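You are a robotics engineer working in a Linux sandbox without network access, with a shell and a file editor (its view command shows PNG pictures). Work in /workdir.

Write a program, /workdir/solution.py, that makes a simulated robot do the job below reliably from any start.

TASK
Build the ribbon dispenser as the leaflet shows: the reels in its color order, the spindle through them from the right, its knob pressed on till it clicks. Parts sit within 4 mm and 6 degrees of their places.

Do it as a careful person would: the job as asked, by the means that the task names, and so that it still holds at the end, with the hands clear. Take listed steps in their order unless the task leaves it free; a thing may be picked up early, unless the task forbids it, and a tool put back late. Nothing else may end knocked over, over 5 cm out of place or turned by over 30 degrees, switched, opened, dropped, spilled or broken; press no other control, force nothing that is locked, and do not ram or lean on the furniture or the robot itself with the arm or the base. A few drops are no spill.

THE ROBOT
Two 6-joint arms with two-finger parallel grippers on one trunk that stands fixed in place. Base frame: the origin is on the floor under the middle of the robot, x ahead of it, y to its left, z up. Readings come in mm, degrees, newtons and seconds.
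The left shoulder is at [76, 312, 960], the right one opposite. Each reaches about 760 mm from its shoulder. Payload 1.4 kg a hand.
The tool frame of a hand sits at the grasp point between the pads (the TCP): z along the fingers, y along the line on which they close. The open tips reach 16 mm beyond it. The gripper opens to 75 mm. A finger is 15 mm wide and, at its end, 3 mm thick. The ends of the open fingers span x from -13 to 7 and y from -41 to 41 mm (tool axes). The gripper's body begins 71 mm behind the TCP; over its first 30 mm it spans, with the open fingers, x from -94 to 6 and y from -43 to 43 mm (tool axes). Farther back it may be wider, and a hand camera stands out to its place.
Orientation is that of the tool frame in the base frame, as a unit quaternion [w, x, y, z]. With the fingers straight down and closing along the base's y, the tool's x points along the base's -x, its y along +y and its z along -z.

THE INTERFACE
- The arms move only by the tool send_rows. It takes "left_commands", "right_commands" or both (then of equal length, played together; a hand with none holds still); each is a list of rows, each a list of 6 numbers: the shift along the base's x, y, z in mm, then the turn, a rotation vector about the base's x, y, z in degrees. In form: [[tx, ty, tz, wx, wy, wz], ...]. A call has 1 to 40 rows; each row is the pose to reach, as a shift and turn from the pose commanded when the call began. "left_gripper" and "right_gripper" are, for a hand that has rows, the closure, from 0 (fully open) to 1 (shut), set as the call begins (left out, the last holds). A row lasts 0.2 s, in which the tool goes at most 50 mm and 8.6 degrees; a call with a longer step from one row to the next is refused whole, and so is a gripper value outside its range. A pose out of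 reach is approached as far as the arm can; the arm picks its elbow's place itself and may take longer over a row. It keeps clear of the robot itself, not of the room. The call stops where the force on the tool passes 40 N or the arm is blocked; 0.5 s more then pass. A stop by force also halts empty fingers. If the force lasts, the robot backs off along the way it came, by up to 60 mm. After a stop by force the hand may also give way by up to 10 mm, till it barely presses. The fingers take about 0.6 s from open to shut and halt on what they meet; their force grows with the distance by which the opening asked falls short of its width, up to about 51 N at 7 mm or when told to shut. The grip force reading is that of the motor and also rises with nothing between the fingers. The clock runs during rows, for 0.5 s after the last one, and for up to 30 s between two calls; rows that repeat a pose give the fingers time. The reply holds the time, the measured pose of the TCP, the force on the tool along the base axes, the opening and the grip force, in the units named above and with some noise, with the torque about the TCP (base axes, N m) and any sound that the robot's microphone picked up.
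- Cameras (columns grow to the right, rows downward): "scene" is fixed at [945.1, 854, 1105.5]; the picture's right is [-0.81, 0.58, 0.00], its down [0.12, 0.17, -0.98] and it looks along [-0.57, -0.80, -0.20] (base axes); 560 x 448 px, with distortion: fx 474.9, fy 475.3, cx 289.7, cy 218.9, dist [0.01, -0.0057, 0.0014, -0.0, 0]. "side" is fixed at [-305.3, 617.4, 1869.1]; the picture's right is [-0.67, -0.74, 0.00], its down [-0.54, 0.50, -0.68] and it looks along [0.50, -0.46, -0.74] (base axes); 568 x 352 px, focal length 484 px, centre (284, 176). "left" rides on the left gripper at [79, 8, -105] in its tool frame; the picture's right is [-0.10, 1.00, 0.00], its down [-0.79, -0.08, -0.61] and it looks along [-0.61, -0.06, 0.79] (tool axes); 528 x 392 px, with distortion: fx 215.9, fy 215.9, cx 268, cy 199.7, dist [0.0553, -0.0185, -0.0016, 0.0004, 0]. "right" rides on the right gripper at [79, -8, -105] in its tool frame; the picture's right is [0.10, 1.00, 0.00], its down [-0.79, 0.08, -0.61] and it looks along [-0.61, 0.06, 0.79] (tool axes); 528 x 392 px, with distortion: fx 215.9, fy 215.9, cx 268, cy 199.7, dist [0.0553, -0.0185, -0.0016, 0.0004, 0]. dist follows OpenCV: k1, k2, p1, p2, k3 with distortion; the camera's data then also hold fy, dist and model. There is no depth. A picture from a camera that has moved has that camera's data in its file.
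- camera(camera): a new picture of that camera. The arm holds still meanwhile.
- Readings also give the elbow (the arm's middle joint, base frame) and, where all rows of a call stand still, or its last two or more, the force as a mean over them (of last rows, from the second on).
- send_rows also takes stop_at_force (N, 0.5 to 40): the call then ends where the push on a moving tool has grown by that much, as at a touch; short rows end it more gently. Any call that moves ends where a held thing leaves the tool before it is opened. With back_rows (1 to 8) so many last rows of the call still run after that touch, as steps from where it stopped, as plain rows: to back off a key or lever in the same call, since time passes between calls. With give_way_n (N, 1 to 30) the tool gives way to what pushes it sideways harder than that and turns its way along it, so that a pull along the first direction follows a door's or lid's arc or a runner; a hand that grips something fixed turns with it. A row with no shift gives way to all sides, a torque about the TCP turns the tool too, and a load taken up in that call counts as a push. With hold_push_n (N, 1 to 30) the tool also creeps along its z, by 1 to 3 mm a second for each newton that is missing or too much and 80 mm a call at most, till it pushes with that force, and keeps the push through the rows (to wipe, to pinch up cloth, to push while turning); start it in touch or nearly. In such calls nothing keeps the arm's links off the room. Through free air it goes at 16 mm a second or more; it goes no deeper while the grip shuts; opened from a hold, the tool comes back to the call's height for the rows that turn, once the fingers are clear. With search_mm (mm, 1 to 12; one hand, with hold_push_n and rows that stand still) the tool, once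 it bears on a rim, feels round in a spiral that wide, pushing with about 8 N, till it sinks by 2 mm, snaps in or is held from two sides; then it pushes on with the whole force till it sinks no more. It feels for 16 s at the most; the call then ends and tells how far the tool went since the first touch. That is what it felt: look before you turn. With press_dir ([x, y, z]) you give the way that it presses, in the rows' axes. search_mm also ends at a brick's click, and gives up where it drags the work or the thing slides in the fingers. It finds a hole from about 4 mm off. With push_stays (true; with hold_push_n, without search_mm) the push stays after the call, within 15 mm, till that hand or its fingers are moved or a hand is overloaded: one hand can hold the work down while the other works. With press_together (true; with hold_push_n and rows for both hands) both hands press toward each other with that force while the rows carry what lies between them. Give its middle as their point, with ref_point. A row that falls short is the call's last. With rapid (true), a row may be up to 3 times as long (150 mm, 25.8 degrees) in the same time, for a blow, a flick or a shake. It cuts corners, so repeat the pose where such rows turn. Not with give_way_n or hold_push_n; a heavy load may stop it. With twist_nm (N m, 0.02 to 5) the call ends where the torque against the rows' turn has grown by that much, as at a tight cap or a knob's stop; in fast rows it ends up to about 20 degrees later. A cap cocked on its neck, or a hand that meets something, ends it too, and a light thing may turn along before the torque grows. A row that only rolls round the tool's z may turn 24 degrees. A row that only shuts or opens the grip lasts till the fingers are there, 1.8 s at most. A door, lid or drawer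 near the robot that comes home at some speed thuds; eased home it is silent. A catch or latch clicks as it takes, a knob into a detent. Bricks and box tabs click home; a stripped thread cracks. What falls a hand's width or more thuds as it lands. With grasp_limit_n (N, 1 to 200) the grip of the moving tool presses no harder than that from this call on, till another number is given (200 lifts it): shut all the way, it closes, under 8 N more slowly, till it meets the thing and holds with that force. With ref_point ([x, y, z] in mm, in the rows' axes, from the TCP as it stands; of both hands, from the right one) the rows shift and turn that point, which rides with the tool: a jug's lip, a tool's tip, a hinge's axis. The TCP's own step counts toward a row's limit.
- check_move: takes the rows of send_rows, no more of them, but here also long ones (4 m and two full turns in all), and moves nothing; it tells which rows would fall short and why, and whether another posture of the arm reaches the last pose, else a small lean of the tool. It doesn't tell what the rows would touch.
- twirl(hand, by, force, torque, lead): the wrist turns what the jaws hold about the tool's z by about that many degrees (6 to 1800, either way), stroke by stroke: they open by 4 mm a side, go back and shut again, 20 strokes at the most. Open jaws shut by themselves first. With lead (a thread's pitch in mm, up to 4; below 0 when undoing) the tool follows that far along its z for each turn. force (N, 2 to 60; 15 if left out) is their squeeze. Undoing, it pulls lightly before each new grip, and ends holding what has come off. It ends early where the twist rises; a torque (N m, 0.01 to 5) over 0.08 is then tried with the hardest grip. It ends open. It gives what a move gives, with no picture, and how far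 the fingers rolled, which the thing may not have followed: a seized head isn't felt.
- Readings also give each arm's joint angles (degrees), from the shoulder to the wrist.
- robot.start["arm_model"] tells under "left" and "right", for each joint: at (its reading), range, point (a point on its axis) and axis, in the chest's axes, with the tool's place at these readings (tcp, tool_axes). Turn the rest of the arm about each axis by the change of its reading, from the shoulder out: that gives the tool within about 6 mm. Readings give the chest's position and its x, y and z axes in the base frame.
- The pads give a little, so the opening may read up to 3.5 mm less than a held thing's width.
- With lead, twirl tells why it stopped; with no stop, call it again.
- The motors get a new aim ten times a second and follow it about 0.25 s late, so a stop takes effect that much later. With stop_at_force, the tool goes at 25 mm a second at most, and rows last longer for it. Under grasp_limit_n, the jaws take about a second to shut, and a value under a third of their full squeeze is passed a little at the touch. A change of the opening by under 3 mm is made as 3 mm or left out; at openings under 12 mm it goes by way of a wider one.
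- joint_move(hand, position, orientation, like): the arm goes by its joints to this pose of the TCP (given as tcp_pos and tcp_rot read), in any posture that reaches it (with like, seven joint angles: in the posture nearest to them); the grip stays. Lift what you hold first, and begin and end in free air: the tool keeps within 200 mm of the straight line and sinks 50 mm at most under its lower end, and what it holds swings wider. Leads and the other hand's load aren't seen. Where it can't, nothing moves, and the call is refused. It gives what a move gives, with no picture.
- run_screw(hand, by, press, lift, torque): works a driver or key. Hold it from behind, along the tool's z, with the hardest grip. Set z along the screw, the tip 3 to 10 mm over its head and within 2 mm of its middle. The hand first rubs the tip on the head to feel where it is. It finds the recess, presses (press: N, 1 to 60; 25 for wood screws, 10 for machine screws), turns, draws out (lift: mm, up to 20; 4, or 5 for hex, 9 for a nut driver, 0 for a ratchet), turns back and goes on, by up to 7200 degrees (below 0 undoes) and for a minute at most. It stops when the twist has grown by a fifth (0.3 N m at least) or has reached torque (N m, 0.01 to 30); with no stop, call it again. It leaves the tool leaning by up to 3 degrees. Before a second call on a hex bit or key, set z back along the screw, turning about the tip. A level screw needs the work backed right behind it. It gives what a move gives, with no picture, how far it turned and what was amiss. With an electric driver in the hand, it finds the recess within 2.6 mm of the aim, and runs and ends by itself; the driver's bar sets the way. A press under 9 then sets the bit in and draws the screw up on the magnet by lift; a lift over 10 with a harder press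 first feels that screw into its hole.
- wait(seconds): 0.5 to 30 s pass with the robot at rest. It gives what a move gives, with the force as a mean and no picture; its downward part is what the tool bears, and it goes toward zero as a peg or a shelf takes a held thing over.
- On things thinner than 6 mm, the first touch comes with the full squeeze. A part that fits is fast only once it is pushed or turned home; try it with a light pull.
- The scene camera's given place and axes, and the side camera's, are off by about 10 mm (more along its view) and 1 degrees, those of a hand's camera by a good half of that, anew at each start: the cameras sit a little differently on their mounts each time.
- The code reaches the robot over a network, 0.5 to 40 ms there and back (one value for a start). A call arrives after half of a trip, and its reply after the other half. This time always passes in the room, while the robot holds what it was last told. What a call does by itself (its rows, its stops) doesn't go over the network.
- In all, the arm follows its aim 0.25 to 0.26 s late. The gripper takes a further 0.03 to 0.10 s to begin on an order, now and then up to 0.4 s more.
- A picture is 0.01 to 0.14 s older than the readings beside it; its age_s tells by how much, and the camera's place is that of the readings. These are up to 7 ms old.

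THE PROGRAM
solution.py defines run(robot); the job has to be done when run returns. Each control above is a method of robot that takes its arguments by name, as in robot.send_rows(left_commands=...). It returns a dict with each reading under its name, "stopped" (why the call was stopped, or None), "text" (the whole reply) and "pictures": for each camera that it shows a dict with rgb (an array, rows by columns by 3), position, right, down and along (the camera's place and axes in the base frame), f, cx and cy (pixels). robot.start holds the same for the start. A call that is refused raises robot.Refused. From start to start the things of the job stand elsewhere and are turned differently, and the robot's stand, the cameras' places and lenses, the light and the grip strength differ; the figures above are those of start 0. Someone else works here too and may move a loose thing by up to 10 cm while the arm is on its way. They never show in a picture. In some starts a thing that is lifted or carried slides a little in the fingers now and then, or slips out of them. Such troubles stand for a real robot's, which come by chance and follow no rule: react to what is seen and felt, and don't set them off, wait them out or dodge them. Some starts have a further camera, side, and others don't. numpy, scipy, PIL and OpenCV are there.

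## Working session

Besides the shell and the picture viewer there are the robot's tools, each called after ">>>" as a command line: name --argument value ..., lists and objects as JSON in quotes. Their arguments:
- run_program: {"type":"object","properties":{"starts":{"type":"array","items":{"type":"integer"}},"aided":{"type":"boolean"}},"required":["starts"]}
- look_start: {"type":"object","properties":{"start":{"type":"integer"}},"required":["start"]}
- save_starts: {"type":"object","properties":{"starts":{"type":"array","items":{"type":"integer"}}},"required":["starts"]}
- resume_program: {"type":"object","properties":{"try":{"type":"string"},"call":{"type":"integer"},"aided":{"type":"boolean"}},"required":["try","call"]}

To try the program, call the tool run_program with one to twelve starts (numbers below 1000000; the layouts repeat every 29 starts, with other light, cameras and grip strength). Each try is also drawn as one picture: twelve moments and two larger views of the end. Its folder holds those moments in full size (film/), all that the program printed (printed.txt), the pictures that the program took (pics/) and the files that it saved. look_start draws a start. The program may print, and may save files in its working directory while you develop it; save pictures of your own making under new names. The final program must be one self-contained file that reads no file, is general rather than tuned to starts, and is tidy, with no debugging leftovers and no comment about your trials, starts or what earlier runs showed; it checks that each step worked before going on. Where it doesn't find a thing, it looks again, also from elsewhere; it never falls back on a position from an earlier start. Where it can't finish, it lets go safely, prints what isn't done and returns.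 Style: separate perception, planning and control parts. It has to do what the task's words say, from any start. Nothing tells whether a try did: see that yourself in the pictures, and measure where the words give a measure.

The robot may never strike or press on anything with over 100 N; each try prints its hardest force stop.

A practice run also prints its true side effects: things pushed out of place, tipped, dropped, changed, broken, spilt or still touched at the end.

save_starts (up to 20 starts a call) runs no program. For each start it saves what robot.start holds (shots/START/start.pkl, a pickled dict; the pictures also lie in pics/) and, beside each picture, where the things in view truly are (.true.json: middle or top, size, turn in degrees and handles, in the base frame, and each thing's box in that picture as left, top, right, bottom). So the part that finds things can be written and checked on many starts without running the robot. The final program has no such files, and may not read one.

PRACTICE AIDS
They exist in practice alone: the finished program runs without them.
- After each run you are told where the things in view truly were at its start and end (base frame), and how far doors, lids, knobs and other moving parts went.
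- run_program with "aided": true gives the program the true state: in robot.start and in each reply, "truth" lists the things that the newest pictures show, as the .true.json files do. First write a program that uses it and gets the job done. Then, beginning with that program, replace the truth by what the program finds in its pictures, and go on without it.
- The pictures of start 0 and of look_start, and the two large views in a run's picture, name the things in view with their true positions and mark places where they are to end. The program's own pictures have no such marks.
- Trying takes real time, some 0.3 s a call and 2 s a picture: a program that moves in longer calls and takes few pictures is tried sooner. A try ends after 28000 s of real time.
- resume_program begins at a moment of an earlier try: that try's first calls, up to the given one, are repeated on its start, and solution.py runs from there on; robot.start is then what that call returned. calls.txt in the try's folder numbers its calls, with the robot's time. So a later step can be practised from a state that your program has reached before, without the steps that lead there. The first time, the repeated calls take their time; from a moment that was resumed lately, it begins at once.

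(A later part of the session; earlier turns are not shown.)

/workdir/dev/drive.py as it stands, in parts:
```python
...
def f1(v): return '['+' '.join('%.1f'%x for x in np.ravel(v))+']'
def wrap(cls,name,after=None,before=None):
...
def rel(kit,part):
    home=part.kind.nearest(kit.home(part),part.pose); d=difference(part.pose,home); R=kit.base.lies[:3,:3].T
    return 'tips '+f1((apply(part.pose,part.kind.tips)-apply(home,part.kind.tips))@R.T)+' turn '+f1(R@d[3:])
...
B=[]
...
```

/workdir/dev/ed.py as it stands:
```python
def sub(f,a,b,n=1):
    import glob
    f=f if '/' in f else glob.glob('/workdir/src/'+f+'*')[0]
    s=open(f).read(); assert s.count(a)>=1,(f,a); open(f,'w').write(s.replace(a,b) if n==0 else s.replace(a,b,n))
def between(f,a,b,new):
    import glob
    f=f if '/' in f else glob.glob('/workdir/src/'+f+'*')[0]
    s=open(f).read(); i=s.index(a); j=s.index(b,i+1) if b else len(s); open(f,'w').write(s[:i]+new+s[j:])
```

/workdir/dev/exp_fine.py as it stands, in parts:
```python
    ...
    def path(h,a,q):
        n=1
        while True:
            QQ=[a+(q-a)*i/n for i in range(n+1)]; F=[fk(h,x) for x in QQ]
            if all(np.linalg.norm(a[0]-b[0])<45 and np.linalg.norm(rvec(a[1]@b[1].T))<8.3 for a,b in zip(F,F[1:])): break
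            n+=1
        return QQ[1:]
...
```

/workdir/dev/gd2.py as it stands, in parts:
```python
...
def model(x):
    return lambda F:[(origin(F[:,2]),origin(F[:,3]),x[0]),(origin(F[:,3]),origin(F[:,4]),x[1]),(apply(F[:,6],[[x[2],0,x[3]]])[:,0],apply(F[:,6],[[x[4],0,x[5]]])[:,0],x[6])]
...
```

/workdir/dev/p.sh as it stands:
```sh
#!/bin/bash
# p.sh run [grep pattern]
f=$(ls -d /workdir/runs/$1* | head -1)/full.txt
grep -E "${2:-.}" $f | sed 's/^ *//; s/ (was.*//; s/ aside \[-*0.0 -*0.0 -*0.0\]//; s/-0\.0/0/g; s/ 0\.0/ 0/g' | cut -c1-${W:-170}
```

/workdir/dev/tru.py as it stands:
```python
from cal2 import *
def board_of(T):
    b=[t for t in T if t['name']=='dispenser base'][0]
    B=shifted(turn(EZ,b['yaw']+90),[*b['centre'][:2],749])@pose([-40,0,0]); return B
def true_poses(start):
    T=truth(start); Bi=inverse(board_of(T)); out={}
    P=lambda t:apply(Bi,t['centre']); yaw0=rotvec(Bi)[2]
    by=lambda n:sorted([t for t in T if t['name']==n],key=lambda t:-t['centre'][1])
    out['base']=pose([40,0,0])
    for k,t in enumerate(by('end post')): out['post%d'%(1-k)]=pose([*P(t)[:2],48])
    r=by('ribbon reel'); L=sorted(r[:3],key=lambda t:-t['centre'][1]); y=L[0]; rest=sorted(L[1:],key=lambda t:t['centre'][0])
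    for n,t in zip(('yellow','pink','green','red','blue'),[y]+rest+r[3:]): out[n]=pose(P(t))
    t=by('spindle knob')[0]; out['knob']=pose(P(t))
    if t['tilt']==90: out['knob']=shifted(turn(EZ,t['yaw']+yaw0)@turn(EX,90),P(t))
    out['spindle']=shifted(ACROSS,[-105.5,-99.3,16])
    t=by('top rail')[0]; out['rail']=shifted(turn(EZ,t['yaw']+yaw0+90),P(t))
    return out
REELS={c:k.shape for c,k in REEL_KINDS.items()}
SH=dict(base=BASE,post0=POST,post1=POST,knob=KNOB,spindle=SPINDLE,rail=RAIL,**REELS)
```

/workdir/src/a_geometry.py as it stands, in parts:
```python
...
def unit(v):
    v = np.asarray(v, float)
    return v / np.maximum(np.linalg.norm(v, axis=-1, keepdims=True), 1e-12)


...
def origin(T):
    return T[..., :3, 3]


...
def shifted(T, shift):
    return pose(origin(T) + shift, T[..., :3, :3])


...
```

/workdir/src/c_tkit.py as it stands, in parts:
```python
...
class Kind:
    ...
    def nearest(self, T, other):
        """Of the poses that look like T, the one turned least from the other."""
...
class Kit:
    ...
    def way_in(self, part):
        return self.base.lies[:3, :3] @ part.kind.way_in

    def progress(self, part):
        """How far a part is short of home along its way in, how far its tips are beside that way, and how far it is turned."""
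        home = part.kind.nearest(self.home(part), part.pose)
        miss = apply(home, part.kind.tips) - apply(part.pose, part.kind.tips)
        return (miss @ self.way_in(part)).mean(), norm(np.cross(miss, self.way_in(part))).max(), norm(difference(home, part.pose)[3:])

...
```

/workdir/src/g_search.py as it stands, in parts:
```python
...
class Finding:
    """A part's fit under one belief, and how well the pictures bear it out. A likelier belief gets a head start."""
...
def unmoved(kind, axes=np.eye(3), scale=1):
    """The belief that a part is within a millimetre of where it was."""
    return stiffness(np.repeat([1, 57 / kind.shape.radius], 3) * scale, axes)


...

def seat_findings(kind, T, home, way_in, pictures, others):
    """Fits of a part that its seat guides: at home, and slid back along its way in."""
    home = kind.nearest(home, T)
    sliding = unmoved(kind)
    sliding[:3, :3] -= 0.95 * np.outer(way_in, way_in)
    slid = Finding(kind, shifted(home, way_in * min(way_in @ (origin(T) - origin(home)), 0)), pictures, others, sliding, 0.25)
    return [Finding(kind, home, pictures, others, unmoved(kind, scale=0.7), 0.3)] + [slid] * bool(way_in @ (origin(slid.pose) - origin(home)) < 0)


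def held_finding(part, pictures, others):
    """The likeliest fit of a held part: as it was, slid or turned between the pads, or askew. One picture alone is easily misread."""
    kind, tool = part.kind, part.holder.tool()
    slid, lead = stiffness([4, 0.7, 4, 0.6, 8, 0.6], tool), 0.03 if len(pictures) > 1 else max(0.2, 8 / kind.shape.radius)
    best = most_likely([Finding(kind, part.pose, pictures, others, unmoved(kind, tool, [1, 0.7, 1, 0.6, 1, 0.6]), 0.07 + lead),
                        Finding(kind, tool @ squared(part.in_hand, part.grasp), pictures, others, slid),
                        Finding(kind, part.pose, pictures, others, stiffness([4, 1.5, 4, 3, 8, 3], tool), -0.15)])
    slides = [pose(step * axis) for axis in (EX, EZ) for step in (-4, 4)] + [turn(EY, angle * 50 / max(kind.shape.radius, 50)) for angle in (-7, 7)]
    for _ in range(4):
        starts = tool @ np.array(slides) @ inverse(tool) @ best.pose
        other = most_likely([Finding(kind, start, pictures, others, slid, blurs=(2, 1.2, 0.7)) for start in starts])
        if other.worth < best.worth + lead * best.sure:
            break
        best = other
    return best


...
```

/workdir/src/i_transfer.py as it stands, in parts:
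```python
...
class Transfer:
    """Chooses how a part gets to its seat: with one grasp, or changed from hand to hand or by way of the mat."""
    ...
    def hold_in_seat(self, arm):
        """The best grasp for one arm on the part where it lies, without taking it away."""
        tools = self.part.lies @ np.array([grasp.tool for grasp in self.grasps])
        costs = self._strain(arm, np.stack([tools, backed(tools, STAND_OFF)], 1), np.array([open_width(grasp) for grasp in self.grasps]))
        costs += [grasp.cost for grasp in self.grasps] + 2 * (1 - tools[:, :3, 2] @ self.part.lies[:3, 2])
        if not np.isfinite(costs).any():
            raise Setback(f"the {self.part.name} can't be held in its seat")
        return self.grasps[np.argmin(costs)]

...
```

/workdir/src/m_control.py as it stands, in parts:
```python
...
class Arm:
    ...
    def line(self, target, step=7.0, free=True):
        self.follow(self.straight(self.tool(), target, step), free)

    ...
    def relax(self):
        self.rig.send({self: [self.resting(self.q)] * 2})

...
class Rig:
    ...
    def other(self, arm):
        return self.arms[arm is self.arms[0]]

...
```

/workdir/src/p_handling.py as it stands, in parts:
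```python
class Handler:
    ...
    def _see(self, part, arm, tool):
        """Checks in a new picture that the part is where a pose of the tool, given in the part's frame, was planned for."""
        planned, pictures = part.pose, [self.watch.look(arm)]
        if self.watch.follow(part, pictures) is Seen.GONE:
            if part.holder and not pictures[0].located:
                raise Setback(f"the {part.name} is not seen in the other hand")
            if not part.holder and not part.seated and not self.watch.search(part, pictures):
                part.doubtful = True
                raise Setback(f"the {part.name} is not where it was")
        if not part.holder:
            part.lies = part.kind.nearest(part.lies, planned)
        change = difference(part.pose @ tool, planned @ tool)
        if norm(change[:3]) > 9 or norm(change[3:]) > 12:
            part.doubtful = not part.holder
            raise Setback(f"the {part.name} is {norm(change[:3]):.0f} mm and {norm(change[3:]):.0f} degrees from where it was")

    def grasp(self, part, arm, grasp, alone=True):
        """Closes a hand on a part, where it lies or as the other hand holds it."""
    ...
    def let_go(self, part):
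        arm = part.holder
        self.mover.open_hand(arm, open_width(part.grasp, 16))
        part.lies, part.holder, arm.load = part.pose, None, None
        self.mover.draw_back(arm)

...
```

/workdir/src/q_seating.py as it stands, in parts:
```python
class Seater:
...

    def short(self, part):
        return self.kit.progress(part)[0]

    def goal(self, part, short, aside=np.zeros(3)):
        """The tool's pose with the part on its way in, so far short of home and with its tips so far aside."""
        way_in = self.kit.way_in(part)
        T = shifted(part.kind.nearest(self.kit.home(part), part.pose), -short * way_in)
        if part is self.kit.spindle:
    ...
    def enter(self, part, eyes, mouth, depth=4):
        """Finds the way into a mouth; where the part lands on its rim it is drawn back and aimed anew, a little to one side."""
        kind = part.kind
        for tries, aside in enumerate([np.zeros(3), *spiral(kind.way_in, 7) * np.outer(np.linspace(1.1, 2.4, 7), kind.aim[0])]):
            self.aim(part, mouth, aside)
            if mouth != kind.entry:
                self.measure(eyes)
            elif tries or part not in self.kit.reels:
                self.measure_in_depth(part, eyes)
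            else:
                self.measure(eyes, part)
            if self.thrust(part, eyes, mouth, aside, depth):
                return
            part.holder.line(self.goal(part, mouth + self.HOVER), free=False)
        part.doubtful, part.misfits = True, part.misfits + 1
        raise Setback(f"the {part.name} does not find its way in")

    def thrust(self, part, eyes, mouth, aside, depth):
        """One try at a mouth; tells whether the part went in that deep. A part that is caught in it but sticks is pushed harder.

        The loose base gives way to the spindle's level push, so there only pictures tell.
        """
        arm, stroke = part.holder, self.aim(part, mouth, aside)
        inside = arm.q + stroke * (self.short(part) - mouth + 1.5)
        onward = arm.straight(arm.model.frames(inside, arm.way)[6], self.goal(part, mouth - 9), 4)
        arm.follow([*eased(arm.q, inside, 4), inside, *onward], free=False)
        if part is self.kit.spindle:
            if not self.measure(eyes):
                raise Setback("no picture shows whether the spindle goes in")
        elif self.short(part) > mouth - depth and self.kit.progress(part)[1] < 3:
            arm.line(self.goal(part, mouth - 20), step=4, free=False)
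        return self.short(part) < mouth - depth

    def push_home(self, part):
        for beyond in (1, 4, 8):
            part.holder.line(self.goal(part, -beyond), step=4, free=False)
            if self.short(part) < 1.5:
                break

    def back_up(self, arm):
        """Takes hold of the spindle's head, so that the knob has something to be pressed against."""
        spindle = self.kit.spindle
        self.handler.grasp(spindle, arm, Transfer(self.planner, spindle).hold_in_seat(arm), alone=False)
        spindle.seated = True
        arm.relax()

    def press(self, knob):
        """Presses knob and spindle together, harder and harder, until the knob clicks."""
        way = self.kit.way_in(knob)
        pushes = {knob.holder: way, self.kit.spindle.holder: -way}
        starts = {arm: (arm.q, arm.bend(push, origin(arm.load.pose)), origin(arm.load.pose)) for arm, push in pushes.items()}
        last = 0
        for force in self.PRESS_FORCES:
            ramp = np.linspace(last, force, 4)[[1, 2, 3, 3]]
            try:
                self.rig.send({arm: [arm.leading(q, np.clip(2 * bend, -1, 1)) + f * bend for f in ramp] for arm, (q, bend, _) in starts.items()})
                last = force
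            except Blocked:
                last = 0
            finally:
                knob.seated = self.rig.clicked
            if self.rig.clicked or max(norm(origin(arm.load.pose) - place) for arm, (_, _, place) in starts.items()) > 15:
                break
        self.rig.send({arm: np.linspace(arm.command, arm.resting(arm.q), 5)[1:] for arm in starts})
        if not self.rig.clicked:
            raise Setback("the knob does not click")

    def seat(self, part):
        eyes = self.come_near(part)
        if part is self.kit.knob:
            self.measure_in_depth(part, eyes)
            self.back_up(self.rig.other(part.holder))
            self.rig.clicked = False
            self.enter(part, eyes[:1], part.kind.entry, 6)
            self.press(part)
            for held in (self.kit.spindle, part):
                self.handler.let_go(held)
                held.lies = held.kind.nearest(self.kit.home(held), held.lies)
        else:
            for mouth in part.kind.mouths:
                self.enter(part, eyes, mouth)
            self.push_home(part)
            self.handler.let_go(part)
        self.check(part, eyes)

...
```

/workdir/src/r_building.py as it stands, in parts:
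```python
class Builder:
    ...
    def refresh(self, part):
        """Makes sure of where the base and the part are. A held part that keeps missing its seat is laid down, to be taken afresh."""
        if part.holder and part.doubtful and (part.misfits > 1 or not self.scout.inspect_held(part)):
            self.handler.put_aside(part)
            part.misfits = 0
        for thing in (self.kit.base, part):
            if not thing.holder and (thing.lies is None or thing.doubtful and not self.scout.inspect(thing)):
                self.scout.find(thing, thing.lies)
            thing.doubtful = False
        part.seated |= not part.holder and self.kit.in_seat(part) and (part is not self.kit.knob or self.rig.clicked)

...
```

View /workdir/view/a.png

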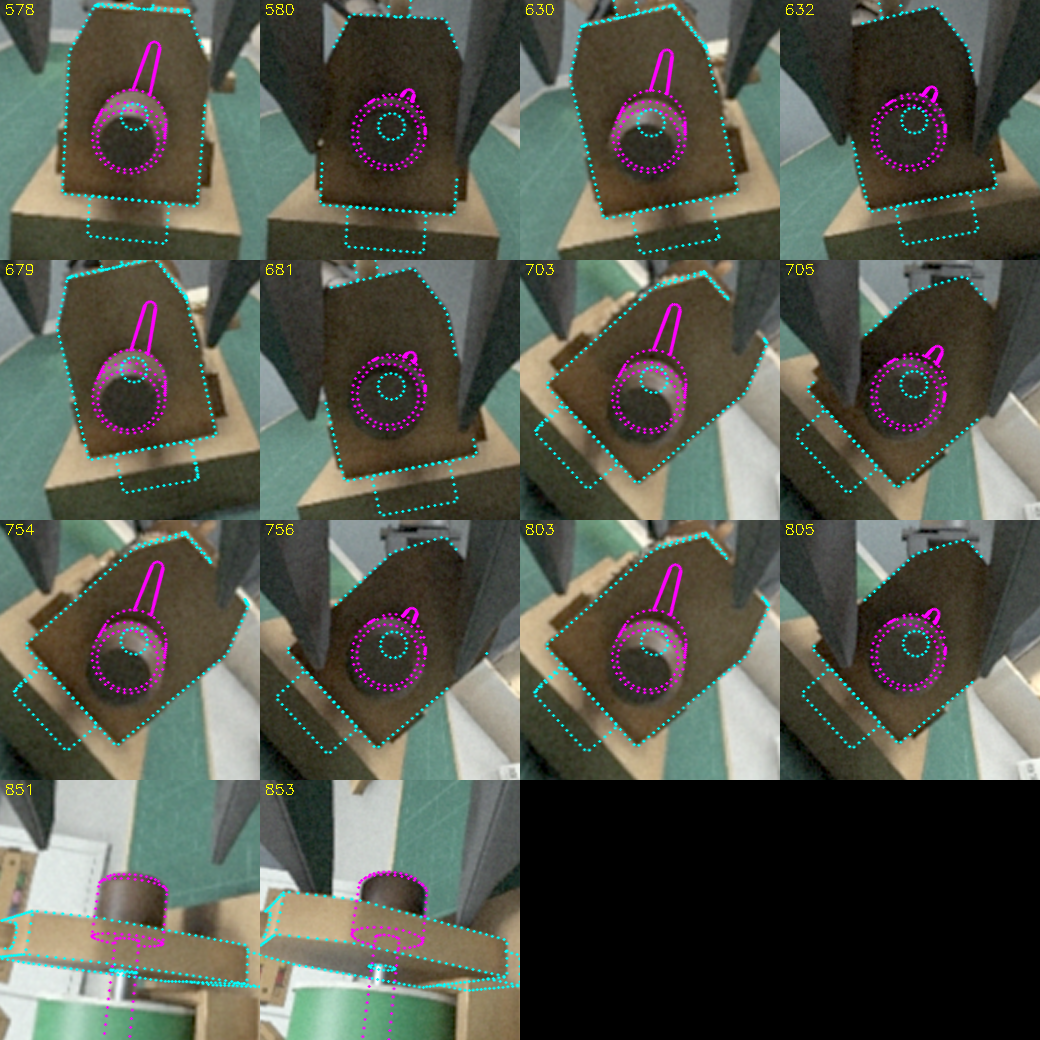

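```bash
cd /workdir && python3 - <<'E'
import sys; sys.path.insert(0,'dev')
from ed import *
between('g_search','def seat_findings(','def held_finding(','''def seat_findings(kind, T, home, way_in, pictures, others):
    """Fits of a part that its seat guides: at home, which is likeliest if it is near that or can drop there, and slid back along its way in."""
    home = kind.nearest(home, T)
    short, level = max(way_in @ (origin(home) - origin(T)), 0), abs(way_in[2]) < 0.5
    sliding = unmoved(kind)
    sliding[:3, :3] -= 0.95 * np.outer(way_in, way_in)
    starts = [(short, 0.25)] + [(back, 0.1) for back in (5, 10, 15, 20, 25) if level and len(pictures) > 1]
    slid = [Finding(kind, shifted(home, -back * way_in), pictures, others, sliding, head_start) for back, head_start in starts]
    at_home = Finding(kind, home, pictures, others, unmoved(kind, scale=0.7), 0.1 if level and short > 3 else 0.3)
    return [at_home] + [finding for finding in slid if way_in @ (origin(finding.pose) - origin(home)) < 0]


''')
sub('q_seating','''    def short(self, part):
        return self.kit.progress(part)[0]
''','''    def short(self, part):
        return self.kit.progress(part)[0]

    def has_entered(self, part, mouth, depth):
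        """Whether a part is so deep in a mouth. The knob gains nothing by pushing the spindle back."""
        return self.short(part) + (self.short(self.kit.spindle) if part is self.kit.knob else 0) < mouth - depth
''')
sub('q_seating','''            part.holder.line(self.goal(part, mouth + self.HOVER), free=False)
''','''            part.holder.line(self.goal(part, mouth + self.HOVER), free=False)
            if part is self.kit.knob:
                self.restore_spindle(eyes)
''')
sub('q_seating','''        elif self.short(part) > mouth - depth and self.kit.progress(part)[1] < 3:''','''        elif not self.has_entered(part, mouth, depth) and self.kit.progress(part)[1] < 3:''')
sub('q_seating','''        return self.short(part) < mouth - depth

    def push''','''        return self.has_entered(part, mouth, depth)

    def push''')
between('q_seating','    def back_up(','    def press(','''    def restore_spindle(self, eyes):
        """Pushes the held spindle home again if it has slid back."""
        spindle = self.kit.spindle
        if not self.has_entered(spindle, spindle.kind.mouths[-1], 3):
            self.enter(spindle, eyes, spindle.kind.mouths[-1])
        if self.short(spindle) > 2:
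            self.push_home(spindle)
        spindle.holder.relax()

    def back_up(self, arm, eyes):
        """Takes hold of the spindle's head, so that the knob has something to be pressed against."""
        spindle = self.kit.spindle
        self.handler.grasp(spindle, arm, Transfer(self.planner, spindle).hold_in_seat(arm), alone=False)
        spindle.seated = True
        self.restore_spindle(eyes)

''')
sub('q_seating','self.back_up(self.rig.other(part.holder))','self.back_up(self.rig.other(part.holder), eyes[:1])')
sub('r_building','''            self.handler.let_go(part)
        elif part and kit.guided''','''            part.doubtful = True
            self.handler.let_go(part)
        elif part and kit.guided''')
sub('r_building','''        """Makes sure of where the base and the part are. A held''','''        """Makes sure of where the part is, and what it goes onto. A held''')
sub('r_building','for thing in (self.kit.base, part):','for thing in [self.kit.base] + [self.kit.spindle] * (part is self.kit.knob) + [part]:')
sub('i_transfer','''        """The best grasp for one arm on the part where it lies, without taking it away."""''','''        """The best grasp for one arm on the part where it lies: along its axis, but with the camera not looking at it end on."""''')
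sub('i_transfer','''        costs += [grasp.cost for grasp in self.grasps] + 2 * (1 - tools[:, :3, 2] @ self.part.lies[:3, 2])''','''        axis, sights = self.part.lies[:3, 2], unit(origin(self.part.lies) - origin(tools @ arm.model.mount))
        costs += [grasp.cost for grasp in self.grasps] + 2 * (1 - tools[:, :3, 2] @ axis) + 5 * np.maximum(sights @ axis - 0.8, 0)''')
E
cat >> dev/drive.py <<'E'
E
sed -n 44,47p dev/drive.py | cut -c1-300; sed -n 66,81p dev/drive.py | cut -c1-330
dev/p.sh 042_start66 | sed -n '/saved 8/,$p' | head -3 >/dev/null;  grep camera runs/042_start66/calls.txt | awk '$1>640 && $1<700 {printf $1" "}'; grep -A3 "^ *\[663\]" runs/042_start66/full.txt | cut -c1-200
```

```text
def rel(kit,part):
    home=part.kind.nearest(kit.home(part),part.pose); d=difference(part.pose,home); R=kit.base.lies[:3,:3].T
    return 'tips '+f1((apply(part.pose,part.kind.tips)-apply(home,part.kind.tips))@R.T)+' turn '+f1(R@d[3:])
T0=time.time()
    wrap(Seater,'measure',lambda s,r,pre,arms,*ps,**k:print('   [%d] measured'%s.rig.robot.n,rel(s.kit,arms[0].load),'base',f1(difference(s.kit.base.lies,pre)[[0,1,5]])),lambda s,*a,**k:s.kit.base.lies)
    def lined(arm,r,pre,path,free=True):
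        if arm.load and not free and B and norm(origin(arm.load.pose)-origin(B[0].kit.home(arm.load)))<arm.load.kind.entry+30: print('   [%d] line ->'%arm.rig.robot.n,rel(B[0].kit,arm.load),'F',f1(arm.rig.robot.last[arm.name+'_contact_force']))
    wrap(Arm,'follow',lined)
    wrap(Arm,'follow',lambda a,r,pre,path,free=True:MOVES.append(dict(pre,name=a.name,n=a.rig.robot.n,path=np.array(path),end=a.q,free=free,load=bool(a.load))),lambda a,*x,**k:dict(start=a.q,way=a.way,lag=a.lag.copy()))
    def aimed_(s,r,pre,part,mouth,aside):
        arm=part.holder; w=s.kit.base.lies[:3,:3]@part.kind.way_in; sl=arm.stroke_for(apply(part.pose,part.kind.tips).mean(0),w)[1]; old=part.in_hand; h=s.kit.progress(part)[0]-mouth
        part.in_hand=inverse(arm.tool())@shifted(part.pose,sl*h); print('   [%d] aimed in %d, J%d, hover %.1f'%(s.rig.robot.n,s.rig.robot.n-pre,np.argmax(abs(r))+1,h),rel(s.kit,part),'aside',f1(aside)); part.in_hand=old
    wrap(Seater,'aim',aimed_,lambda s,*a:s.rig.robot.n)
    wrap(Handler,'grasp',lambda h,r,pre,part,arm,g,**k:print('   [%d] grasped, opening %.1f'%(h.rig.robot.n,arm.opening)))
    wrap(Scout,'review',lambda s,r,pre:print('[%d] REVIEW'%s.rig.robot.n,' '.join('%.1f/%.1f/%.1f'%s.kit.progress(p) for p in s.kit.parts if p.seated)))
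    def checked(s,r,pre,part,eyes,*a): print('[%d] %s %s'%(s.rig.robot.n,'SEATED' if part.seated else 'NOT SEEN SEATED',part.name),rel(s.kit,part),'base',f1(difference(s.kit.base.lies,pose([40,0,0]))[[0,1,5]]))
    wrap(Seater,'check',checked)
import types
B=[]
SHAPES=dict(f1=FINGERS[1],f2=FINGERS[-1],palm=PALM,cam=CAMERA_HOUSING,wrist=WRIST_LINK,fore=FOREARM_LINK); SHAPE_ID={id(v):k for k,v in SHAPES.items()}
643 647 652 659 663 668 674 678 683 690 694 699    [663] top rail moved [48.3 8.3 -0.0 0.0 0.0 -151.8]
[663] RAKE right from [140.7 -122.4 6.0] at [160.1 -194.0 3.5] [-1.0 -0.1 -0.0] 90.0 to [102.1 -124.7 6.0] turn -41
   [678] top rail moved [33.0 2.2 -0.0 -0.0 -0.0 37.2]
[678] RAKE right from [135.0 -122.6 6.0] at [150.0 -192.3 3.5] [-1.0 0.0 -0.0] 90.0 to [94.6 -122.6 6.0] turn -41
   [694] top rail moved [34.3 -0.0 -0.0 0.0 -0.0 37.3]
```

```bash
cd /workdir && python3 - <<'E'
import sys; sys.path.insert(0,'dev')
from ed import *
sub('/workdir/dev/drive.py',"""'F',f1(arm.rig.robot.last[arm.name+'_contact_force']))
""","""'F',f1(arm.rig.robot.last[arm.name+'_contact_force']),*(['spindle',rel(B[0].kit,B[0].kit.spindle)] if arm.load is B[0].kit.knob else []))
    wrap(Rig,'send',lambda rig,r,pre,commands,**k:len(commands)>1 and print('   [%d] press'%rig.robot.n,rel(B[0].kit,B[0].kit.knob),rel(B[0].kit,B[0].kit.spindle),f1([rig.robot.last[s+'_contact_force'][1] for s in SIDES])))
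""")
E
F=1 S=330 C=3 python3 dev/see.py 042_start66 top 0 668 683 699 674 678 690
```

```text
(no output)
```

View /workdir/view/a.png

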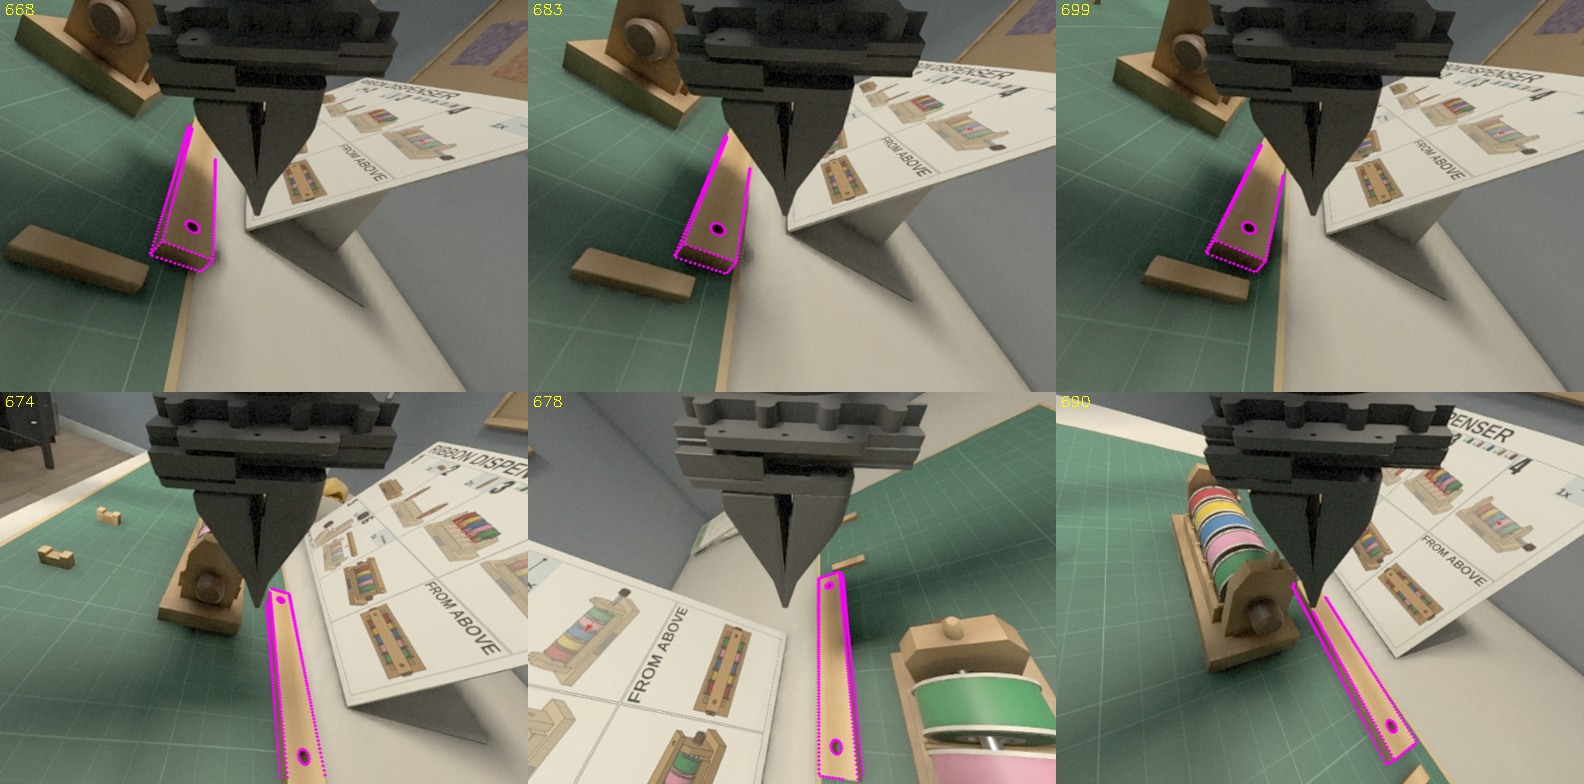

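>>> run_program --starts '[63,72,73,74,77,78,79,80]' --aided true

```text
start 63: the program ran to its end; ended at 1154 s after 615 calls; force stops 0; side effects: none; picture: runs/043_start63/film.png
truly, at the start (base frame, mm): dispenser base middle [455.0, 10.0, 771.0], turned -90.0 degrees; end post middle [505.0, 210.0, 799.0], turned -90.0 degrees; end post middle [505.0, 290.0, 799.0], turned -90.0 degrees; ribbon reel middle [403.0, -187.0, 760.0], turned 33.0 degrees; ribbon reel middle [341.0, 388.0, 760.0], turned -65.0 degrees; ribbon reel middle [398.0, -378.0, 760.0], turned 34.0 degrees; ribbon reel middle [299.0, 225.0, 760.0], turned 7.0 degrees; ribbon reel middle [410.0, 260.0, 760.0], turned -122.0 degrees; reel spindle middle [309.0, 5.0, 765.0], turned -180.0 degrees; top rail middle [586.0, -310.0, 758.0], turned -172.0 degrees; spindle knob middle [278.0, -223.0, 759.0], turned -18.0 degrees
truly, at the end (base frame, mm): dispenser base middle [456.0, 10.0, 771.0], turned -91.0 degrees; end post middle [455.0, -72.0, 805.0], turned -90.0 degrees; end post middle [457.0, 92.0, 805.0], turned -90.0 degrees; ribbon reel middle [457.0, 67.0, 802.0], turned -1.0 degrees; ribbon reel middle [457.0, 39.0, 802.0], turned 179.0 degrees; ribbon reel middle [456.0, 11.0, 802.0], turned 179.0 degrees; ribbon reel middle [456.0, -17.0, 802.0], turned 179.0 degrees; ribbon reel middle [456.0, -46.0, 802.0], turned 179.0 degrees; reel spindle middle [456.0, 6.0, 802.0], turned -1.0 degrees; top rail middle [457.0, 10.0, 849.0], turned -91.0 degrees; spindle knob middle [458.0, 109.0, 802.0], turned 179.0 degrees
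pink reel: the pink reel is not seen in the hand
calls 615 pictures 138 real 1057
seated: ['rig', 'lef', 'red', 'yel', 'blu', 'pin', 'gre', 'spi', 'kno', 'top']

start 72: the program ran to its end; ended at 1111 s after 582 calls; force stops 0; side effects: none; picture: runs/043_start72/film.png
truly, at the start (base frame, mm): dispenser base middle [553.0, 22.0, 771.0], turned -89.0 degrees; end post middle [601.0, 222.0, 799.0], turned -89.0 degrees; end post middle [600.0, 302.0, 799.0], turned -89.0 degrees; ribbon reel middle [495.0, -221.0, 760.0], turned 0.0 degrees; ribbon reel middle [469.0, 367.0, 760.0], turned 153.0 degrees; ribbon reel middle [536.0, -305.0, 760.0], turned 10.0 degrees; ribbon reel middle [421.0, 221.0, 760.0], turned -158.0 degrees; ribbon reel middle [524.0, 275.0, 760.0], turned 6.0 degrees; reel spindle middle [407.0, 15.0, 765.0], turned -179.0 degrees; top rail middle [687.0, -310.0, 758.0], turned -153.0 degrees; spindle knob middle [359.0, -255.0, 759.0], turned 114.0 degrees; ribbon dispenser board middle [513.0, 21.0, 752.0], turned -89.0 degrees
truly, at the end (base frame, mm): dispenser base middle [553.0, 22.0, 771.0], turned -89.0 degrees; end post middle [553.0, -60.0, 805.0], turned -89.0 degrees; end post middle [552.0, 104.0, 805.0], turned -90.0 degrees; ribbon reel middle [552.0, 78.0, 802.0], turned 1.0 degrees; ribbon reel middle [552.0, 51.0, 802.0], turned -179.0 degrees; ribbon reel middle [553.0, 22.0, 802.0], turned 1.0 degrees; ribbon reel middle [553.0, -6.0, 802.0], turned 1.0 degrees; ribbon reel middle [553.0, -34.0, 802.0], turned 1.0 degrees; reel spindle middle [552.0, 18.0, 802.0], turned -179.0 degrees; top rail middle [552.0, 22.0, 849.0], turned -89.0 degrees; spindle knob middle [551.0, 121.0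, 802.0], turned -179.0 degrees
calls 582 pictures 132 real 997
seated: ['rig', 'lef', 'red', 'yel', 'blu', 'pin', 'gre', 'spi', 'kno', 'top']

start 73: the program ran to its end; ended at 1700 s after 929 calls; force stops 0; side effects: none; picture: runs/043_start73/film.png
truly, at the start (base frame, mm): dispenser base middle [505.0, -40.0, 771.0], turned -90.0 degrees; end post middle [555.0, 160.0, 799.0], turned -90.0 degrees; end post middle [555.0, 240.0, 799.0], turned -90.0 degrees; ribbon reel middle [443.0, -250.0, 760.0], turned -145.0 degrees; ribbon reel middle [375.0, 260.0, 760.0], turned 127.0 degrees; ribbon reel middle [395.0, -430.0, 760.0], turned 127.0 degrees; ribbon reel middle [329.0, 165.0, 760.0], turned -83.0 degrees; ribbon reel middle [460.0, 210.0, 760.0], turned -122.0 degrees; reel spindle middle [359.0, -45.0, 765.0], turned -180.0 degrees; top rail middle [581.0, -360.0, 762.0], turned -54.0 degrees; spindle knob middle [294.0, -310.0, 755.0], turned 32.0 degrees; ribbon dispenser board middle [465.0, -40.0, 752.0], turned -90.0 degrees
truly, at the end (base frame, mm): dispenser base middle [506.0, -40.0, 771.0], turned -90.0 degrees; end post middle [506.0, -122.0, 805.0], turned -90.0 degrees; end post middle [506.0, 42.0, 805.0], turned -90.0 degrees; ribbon reel middle [506.0, 17.0, 802.0], turned -180.0 degrees; ribbon reel middle [506.0, -11.0, 802.0], turned 0.0 degrees; ribbon reel middle [506.0, -39.0, 802.0], turned -180.0 degrees; ribbon reel middle [506.0, -67.0, 802.0], turned -180.0 degrees; ribbon reel middle [506.0, -96.0, 802.0], turned -180.0 degrees; reel spindle middle [506.0, -43.0, 802.0], turned -180.0 degrees; top rail middle [506.0, -39.0, 849.0], turned 90.0 degrees; spindle knob middle [506.0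, 59.0, 802.0], turned 0.0 degrees
knob: the knob does not find its way in
knob: the knob does not find its way in
calls 929 pictures 185 real 1589
seated: ['rig', 'lef', 'red', 'yel', 'blu', 'pin', 'gre', 'spi', 'kno', 'top']

start 74: the program ran to its end; ended at 1000 s after 537 calls; force stops 0; side effects: none; picture: runs/043_start74/film.png
truly, at the start (base frame, mm): dispenser base middle [455.0, 10.0, 771.0], turned -90.0 degrees; end post middle [505.0, 210.0, 799.0], turned -90.0 degrees; end post middle [505.0, 290.0, 799.0], turned -90.0 degrees; ribbon reel middle [435.0, -202.0, 760.0], turned -82.0 degrees; ribbon reel middle [341.0, 356.0, 760.0], turned -91.0 degrees; ribbon reel middle [482.0, -371.0, 760.0], turned 139.0 degrees; ribbon reel middle [370.0, 170.0, 760.0], turned -59.0 degrees; ribbon reel middle [403.0, 279.0, 760.0], turned 16.0 degrees; reel spindle middle [309.0, 4.0, 765.0], turned -180.0 degrees; top rail middle [563.0, -159.0, 755.0], turned 96.0 degrees; spindle knob middle [358.0, -242.0, 759.0], turned 158.0 degrees; ribbon dispenser board middle [415.0, 10.0, 752.0], turned -90.0 degrees; ribbon dispenser leaflet middle [728.0, 87.0, 873.0], turned -88.0 degrees
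truly, at the end (base frame, mm): dispenser base middle [455.0, 10.0, 771.0], turned -90.0 degrees; end post middle [455.0, -72.0, 805.0], turned -90.0 degrees; end post middle [455.0, 92.0, 805.0], turned -90.0 degrees; ribbon reel middle [455.0, 67.0, 802.0], turned -180.0 degrees; ribbon reel middle [455.0, 38.0, 802.0], turned -180.0 degrees; ribbon reel middle [455.0, 11.0, 802.0], turned -180.0 degrees; ribbon reel middle [455.0, -17.0, 802.0], turned -180.0 degrees; ribbon reel middle [455.0, -45.0, 802.0], turned 0.0 degrees; reel spindle middle [455.0, 7.0, 802.0], turned -180.0 degrees; top rail middle [455.0, 11.0, 849.0], turned 90.0 degrees; spindle knob middle [455.0, 109.0, 802.0], turned 0.0 degrees
calls 537 pictures 132 real 941
seated: ['rig', 'lef', 'red', 'yel', 'blu', 'pin', 'gre', 'spi', 'kno', 'top']

start 77: the program ran to its end; ended at 1126 s after 609 calls; force stops 0; side effects: none; picture: runs/043_start77/film.png
truly, at the start (base frame, mm): dispenser base middle [555.0, -40.0, 771.0], turned -90.0 degrees; end post middle [605.0, 160.0, 799.0], turned -90.0 degrees; end post middle [605.0, 240.0, 799.0], turned -90.0 degrees; ribbon reel middle [519.0, -270.0, 760.0], turned -53.0 degrees; ribbon reel middle [419.0, 314.0, 760.0], turned -78.0 degrees; ribbon reel middle [527.0, -371.0, 760.0], turned 81.0 degrees; ribbon reel middle [474.0, 121.0, 760.0], turned 65.0 degrees; ribbon reel middle [510.0, 210.0, 760.0], turned -122.0 degrees; reel spindle middle [409.0, -46.0, 765.0], turned -180.0 degrees; top rail middle [718.0, -296.0, 756.0], turned 172.0 degrees; spindle knob middle [375.0, -289.0, 759.0], turned -160.0 degrees; ribbon dispenser board middle [515.0, -40.0, 752.0], turned -90.0 degrees
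truly, at the end (base frame, mm): dispenser base middle [555.0, -40.0, 771.0], turned -90.0 degrees; end post middle [555.0, -122.0, 805.0], turned -90.0 degrees; end post middle [555.0, 42.0, 805.0], turned -90.0 degrees; ribbon reel middle [555.0, 17.0, 802.0], turned 0.0 degrees; ribbon reel middle [555.0, -12.0, 802.0], turned 0.0 degrees; ribbon reel middle [555.0, -40.0, 802.0], turned 0.0 degrees; ribbon reel middle [555.0, -68.0, 802.0], turned 0.0 degrees; ribbon reel middle [555.0, -96.0, 802.0], turned 0.0 degrees; reel spindle middle [555.0, -44.0, 802.0], turned -180.0 degrees; top rail middle [554.0, -40.0, 849.0], turned -90.0 degrees; spindle knob middle [555.0, 58.0, 802.0], turned 0.0 degrees
knob: the knob can't be seated as it is held
calls 609 pictures 142 real 994
seated: ['rig', 'lef', 'red', 'yel', 'blu', 'pin', 'gre', 'spi', 'kno', 'top']

start 78: the program ran to its end; ended at 1121 s after 596 calls; force stops 0; side effects: none; picture: runs/043_start78/film.png
truly, at the start (base frame, mm): dispenser base middle [555.0, 10.0, 771.0], turned -90.0 degrees; end post middle [605.0, 210.0, 799.0], turned -90.0 degrees; end post middle [605.0, 290.0, 799.0], turned -90.0 degrees; ribbon reel middle [515.0, -210.0, 760.0], turned 90.0 degrees; ribbon reel middle [422.0, 346.0, 760.0], turned 93.0 degrees; ribbon reel middle [485.0, -365.0, 760.0], turned -95.0 degrees; ribbon reel middle [457.0, 161.0, 760.0], turned 75.0 degrees; ribbon reel middle [504.0, 280.0, 760.0], turned -91.0 degrees; reel spindle middle [409.0, 4.0, 765.0], turned -180.0 degrees; top rail middle [635.0, -227.0, 763.0], turned 66.0 degrees; spindle knob middle [442.0, -224.0, 759.0], turned 69.0 degrees; ribbon dispenser board middle [515.0, 10.0, 752.0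], turned -90.0 degrees
truly, at the end (base frame, mm): dispenser base middle [555.0, 10.0, 771.0], turned -90.0 degrees; end post middle [555.0, -72.0, 805.0], turned -90.0 degrees; end post middle [555.0, 92.0, 805.0], turned -90.0 degrees; ribbon reel middle [555.0, 67.0, 802.0], turned -180.0 degrees; ribbon reel middle [555.0, 38.0, 802.0], turned 0.0 degrees; ribbon reel middle [555.0, 10.0, 802.0], turned 0.0 degrees; ribbon reel middle [555.0, -18.0, 802.0], turned 0.0 degrees; ribbon reel middle [555.0, -45.0, 802.0], turned 0.0 degrees; reel spindle middle [555.0, 6.0, 802.0], turned -180.0 degrees; top rail middle [556.0, 10.0, 849.0], turned 90.0 degrees; spindle knob middle [555.0, 108.0, 802.0], turned -180.0 degrees
calls 596 pictures 132 real 1026
seated: ['rig', 'lef', 'red', 'yel', 'blu', 'pin', 'gre', 'spi', 'kno', 'top']

start 79: the program ran to its end; ended at 1183 s after 617 calls; force stops 0; side effects: none; picture: runs/043_start79/film.png
truly, at the start (base frame, mm): dispenser base middle [455.0, -40.0, 771.0], turned -90.0 degrees; end post middle [505.0, 160.0, 799.0], turned -90.0 degrees; end post middle [505.0, 240.0, 799.0], turned -90.0 degrees; ribbon reel middle [372.0, -242.0, 760.0], turned 172.0 degrees; ribbon reel middle [325.0, 260.0, 760.0], turned 127.0 degrees; ribbon reel middle [373.0, -422.0, 760.0], turned -165.0 degrees; ribbon reel middle [337.0, 114.0, 760.0], turned 115.0 degrees; ribbon reel middle [422.0, 220.0, 760.0], turned -113.0 degrees; reel spindle middle [309.0, -45.0, 765.0], turned -180.0 degrees; top rail middle [608.0, -362.0, 752.0], turned 61.0 degrees; spindle knob middle [268.0, -354.0, 759.0], turned 76.0 degrees; ribbon dispenser board middle [415.0, -40.0, 752.0], turned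 -90.0 degrees
truly, at the end (base frame, mm): dispenser base middle [455.0, -40.0, 771.0], turned -90.0 degrees; end post middle [455.0, -122.0, 805.0], turned -90.0 degrees; end post middle [455.0, 42.0, 805.0], turned -90.0 degrees; ribbon reel middle [455.0, 17.0, 802.0], turned 0.0 degrees; ribbon reel middle [455.0, -12.0, 803.0], turned 179.0 degrees; ribbon reel middle [455.0, -40.0, 802.0], turned 0.0 degrees; ribbon reel middle [455.0, -67.0, 802.0], turned 180.0 degrees; ribbon reel middle [455.0, -95.0, 802.0], turned 0.0 degrees; reel spindle middle [455.0, -43.0, 802.0], turned 180.0 degrees; top rail middle [455.0, -40.0, 849.0], turned 90.0 degrees; spindle knob middle [455.0, 59.0, 802.0], turned 0.0 degrees; ribbon dispenser board middle [415.0, -40.0, 752.0], turned -90.0 degrees
knob: the knob is not seen in the hand
calls 617 pictures 144 real 1057
seated: ['rig', 'lef', 'red', 'yel', 'blu', 'pin', 'gre', 'spi', 'kno', 'top']

start 80: the program ran to its end; ended at 1108 s after 564 calls; force stops 0; side effects: none; picture: runs/043_start80/film.png
truly, at the start (base frame, mm): dispenser base middle [505.0, -90.0, 771.0], turned -90.0 degrees; end post middle [555.0, 110.0, 799.0], turned -90.0 degrees; end post middle [555.0, 190.0, 799.0], turned -90.0 degrees; ribbon reel middle [465.0, -310.0, 760.0], turned 90.0 degrees; ribbon reel middle [420.0, 263.0, 760.0], turned 50.0 degrees; ribbon reel middle [455.0, -474.0, 760.0], turned -155.0 degrees; ribbon reel middle [323.0, 74.0, 760.0], turned 18.0 degrees; ribbon reel middle [481.0, 180.0, 760.0], turned -84.0 degrees; reel spindle middle [359.0, -95.0, 765.0], turned -180.0 degrees; top rail middle [560.0, -431.0, 763.0], turned -101.0 degrees; spindle knob middle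 [373.0, -365.0, 759.0], turned -84.0 degrees; ribbon dispenser board middle [465.0, -90.0, 752.0], turned -90.0 degrees
truly, at the end (base frame, mm): dispenser base middle [505.0, -90.0, 771.0], turned -90.0 degrees; end post middle [505.0, -171.0, 805.0], turned -90.0 degrees; end post middle [505.0, -8.0, 805.0], turned -90.0 degrees; ribbon reel middle [505.0, -33.0, 802.0], turned 0.0 degrees; ribbon reel middle [505.0, -61.0, 802.0], turned -180.0 degrees; ribbon reel middle [505.0, -89.0, 802.0], turned 0.0 degrees; ribbon reel middle [505.0, -117.0, 802.0], turned -3.0 degrees; ribbon reel middle [505.0, -145.0, 802.0], turned 0.0 degrees; reel spindle middle [505.0, -93.0, 802.0], turned -180.0 degrees; top rail middle [505.0, -89.0, 849.0], turned 90.0 degrees; spindle knob middle [505.0, 10.0, 802.0], turned 0.0 degrees; ribbon dispenser board middle [465.0, -90.0, 752.0], turned -90.0 degrees
knob: the knob is 83 mm and 175 degrees from where it was
calls 564 pictures 142 real 994
seated: ['rig', 'lef', 'red', 'yel', 'blu', 'pin', 'gre', 'spi', 'kno', 'top']
```

```bash
cd /workdir && for r in 63 72 74 77 78 79 80; do echo "-- $r"; dev/p.sh 043_start$r | sed -n '/saved 7/,/saved 8/p' | grep "line ->.*spindle\|press\|snap" | awk '/line/{print} /press/{n++; if(n==1)print; last=$0} /snap/{print last; print n}' | cut -c1-170; done; echo; dev/p.sh 043_start73 | sed -n '/saved 7/,/saved 8/p' | cut -c1-170 | head -40
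```

```text
-- 63
[540] line -> tips [0.3 2.4 0.3] turn [-0.3 0 0.1] F [0.1 -0.6 -0.7] spindle tips [0.5 1.0 -1.3] turn [-0.1 0 0]
[541] press tips [-0.2 0.6 1.0] turn [-0.5 0 -0.1] tips [-1.0 2.8 0] turn [0.0 0 0.3] [3.7 -3.8]
[545] press tips [-1.8 -3.2 2.9] turn [-1.0 0 -0.8] tips [-3.9 6.4 4.1] turn [0.4 0 1.0] [12.6 -13.1]
5
-- 72
[498] line -> tips [0.3 2.8 -0.9] turn [0.2 0 -0.1] F [0.3 -0.6 -0.5] spindle tips [-0.6 0.3 -0.9] turn [-0.1 0 0]
[499] press tips [-1.4 -0.6 -0.1] turn [0 0 -0.7] tips [-3.3 4.4 1.5] turn [0.4 0 0.5] [2.4 -4.2]
[503] press tips [-2.5 -5.2 1.7] turn [-0.4 0 -1.1] tips [-6.4 8.7 4.9] turn [0.9 0 1.0] [13.8 -13.9]
5
-- 74
[457] line -> tips [-0.6 1.7 -0.6] turn [0.2 0 -0.1] F [-1.6 0.4 0.5] spindle tips [1.0 0.4 -0.1] turn [0 0 -0.1]
[458] press tips [-2.3 -1.0 0.4] turn [0 0 -0.6] tips [-0.2 4.1 1.7] turn [0.4 0 0.3] [2.8 -2.8]
[462] press tips [-3.7 -4.6 1.8] turn [-0.3 0 -1.3] tips [-0.1 8.0 5.2] turn [1.0 0 0.4] [11.8 -13.2]
5
-- 77
[529] line -> tips [-1.0 1.9 -1.2] turn [0.0 0 0] F [-1.4 1.6 -0.2] spindle tips [0.6 0 -0.4] turn [-0.2 0 -0.1]
[530] press tips [-2.4 -1.1 -0.2] turn [-0.1 0 -0.5] tips [-3.2 4.0 0.8] turn [0.0 0 0.6] [3.9 -2.7]
[534] press tips [-5.4 -4.9 1.6] turn [-0.6 0 -1.3] tips [-6.8 7.9 3.1] turn [0.3 0 1.2] [14.1 -13.1]
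5
-- 78
[500] line -> tips [0.0 0.9 0.3] turn [0.0 0 0] F [-5.2 -0.2 0.6] spindle tips [0.5 0.3 1.0] turn [0.0 0 0.2]
[501] press tips [-0.5 -1.9 0.9] turn [-0.1 0 -0.3] tips [-2.8 3.5 2.4] turn [0.2 0 0.7] [3.3 -3.1]
[505] press tips [-0.9 -6.0 2.6] turn [-0.5 0 -0.6] tips [-7.5 8.5 5.2] turn [0.6 0 1.5] [14.2 -13.8]
5
-- 79
[540] line -> tips [0.5 3.3 -1.3] turn [0.2 0 0.3] F [0.6 -0.8 -0.4] spindle tips [0.1 0.2 -0.2] turn [0.1 0 -0.2]
[541] press tips [-2.7 -0.4 0] turn [-0.1 0 -0.6] tips [-3.6 4.0 2.0] turn [0.5 0 0.6] [1.9 -2.5]
[545] press tips [-5.3 -2.7 0.9] turn [-0.4 0 -1.3] tips [-6.4 8.1 5.1] turn [0.8 0 1.2] [13.1 -12.4]
5
-- 80
[486] line -> tips [-0.1 2.8 -1.2] turn [0.2 0 0.1] F [-0.2 0.1 -0.2] spindle tips [-0.2 -0.4 -0.2] turn [0 0 0]
[487] press tips [-2.6 -0.6 -0.2] turn [-0.1 0 -0.6] tips [-3.4 3.8 0.9] turn [0.2 0 0.6] [3.4 -2.2]
[491] press tips [-4.3 -4.1 1.7] turn [-0.4 0 -1.2] tips [-6.2 7.2 2.7] turn [0.4 0 1.0] [12.9 -12.4]
5

== saved 7 call 432 t 822 real 765
[441] knob moved [0.0 -1.0 0 -0.2 -0.4 -22.3]
[441] PLAN knob: right w24 yaw-36 tilt15 mat to left w24 at [-100.0 120.0 12.0] cost 1.4  2.1s
[445] knob moved [0.0 1.2 0 0 0 8.0]
[447] knob moved [-1.9 -1.5 0 0 0 3.2]
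[450] grasped, opening 22.4
[461] knob moved [-0.9 0.1 -3.5 69.3 57.6 0]
[461] PLAN knob: right w24 yaw115 tilt15 air to left w24 at [-91.6 98.7 115.2] cost 0.6  4.0s
[466] knob moved [1.7 -2.5 0 0 0 0]
[470] grasped, opening 22.6
[487] grasped, opening 22.6
[488] knob held moved [0.0 -0.4 -0.4 -3.3 0.9 1.1]
[488] PLAN knob: left w24 yaw-119 tilt55 direct cost 0  0.2s
[498] measured tips [-0.3 32.5 -0.3] turn [-0.8 0 0.5] base [-0.4 0.1 -0.4]
[504] measured tips [-0.1 32.5 0.2] turn [-1.2 0 1.1] base [0.1 -0.1 -0.1]
[511] spindle hidden
[512] grasped, opening 22.6
[524] aimed in 11, J1, hover 5.2 tips [-0.4 11.0 0.4] turn [2.5 0 -0.4]
[525] measured tips [2.2 16.2 0.3] turn [2.0 0 -1.2] base [0 0 -0.2]
[535] aimed in 10, J1, hover 4.7 tips [-0.1 11.0 0.3] turn [2.6 0 -0.6]
[536] line -> tips [2.4 10.8 -1.5] turn [1.1 0 1.7] F [-1.0 1.9 -0.5] spindle tips [1.5 0.3 1.3] turn [0.3 0 -0.1]
[537] line -> tips [3.8 8.1 -1.8] turn [0.8 0 3.0] F [-1.8 5.1 2.3] spindle tips [2.1 -0.5 1.4] turn [0.3 0 -0.2]
[538] line -> tips [-0.8 15.1 -1.2] turn [0.2 0 0.1] F [1.2 0.7 -1.3] spindle tips [1.9 -0.3 1.3] turn [0.2 0 -0.1]
[541] aimed in 2, J1, hover 4.8 tips [0 11.0 0.2] turn [-1.0 0 1.2]
[542] measured tips [3.3 18.5 -0.1] turn [-1.2 0 1.6] base [0 -0.9 -0.1]
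[544] aimed in 2, J1, hover 4.2 tips [-0.3 11.0 0.1] turn [-1.1 0 1.7]
[545] line -> tips [2.2 11.2 -1.7] turn [0.7 0 2.1] F [-0.9 1.4 -0.6] spindle tips [2.4 0.1 0.9] turn [0.1 0 -0.2]
[546] line -> tips [4.6 9.5 -2.9] turn [1.2 0 3.3] F [-1.6 5.8 1.0] spindle tips [2.8 -0.4 1.2] turn [0.1 0 -0.3]
[547] line -> tips [-0.5 15.9 -0.9] turn [0 0 0.1] F [0.0 0.4 -1.1] spindle tips [2.4 -0.2 1.4] turn [0.1 0 -0.2]
[549] aimed in 1, J1, hover 5.4 tips [0.2 11.0 0.7] turn [-0.1 0 0.5] aside [0.5 0 0.6]
[550] measured tips [3.0 16.0 0.9] turn [-0.4 0 0] base [0.2 0.2 0.2]
[550] aimed in 0, J1, hover 5.0 tips [0.4 11.0 0.8] turn [-0.4 0 0] aside [0.5 0 0.6]
[551] line -> tips [2.4 9.7 -0.9] turn [0.5 0 1.6] F [-1.4 2.2 -0.7] spindle tips [3.2 -1.0 1.5] turn [0.1 0 -0.5]
[552] line -> tips [4.7 9.0 -2.5] turn [1.4 0 3.7] F [-1.1 3.6 -0.1] spindle tips [3.4 -1.2 1.5] turn [0.1 0 -0.5]
[553] line -> tips [0.5 16.1 0] turn [0.2 0 0.2] F [-0.1 -0.9 -1.2] spindle tips [3.1 -1.0 1.5] turn [0.1 0 -0.5]
[564] aimed in 10, J1, hover 4.9 tips [-1.9 11.0 0.3] turn [0.4 0 0.7] aside [-1.3 0 -0.1]
[565] measured tips [1.1 15.6 0.5] turn [0.3 0 0.5] base [0.0 0.2 0]
[565] aimed in 0, J1, hover 4.6 tips [-1.3 11.0 0.4] turn [0.3 0 0.5] aside [-1.3 0 -0.1]
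[566] line -> tips [1.5 9.2 -1.1] turn [0.7 0 1.3] F [0.6 1.6 -0.9] spindle tips [3.5 -1.5 1.2] turn [0.1 0 -0.5]
[567] line -> tips [4.4 8.6 -2.8] turn [1.4 0 3.8] F [-1.7 3.2 0.9] spindle tips [3.9 -1.9 1.3] turn [0.1 0 -0.6]
```

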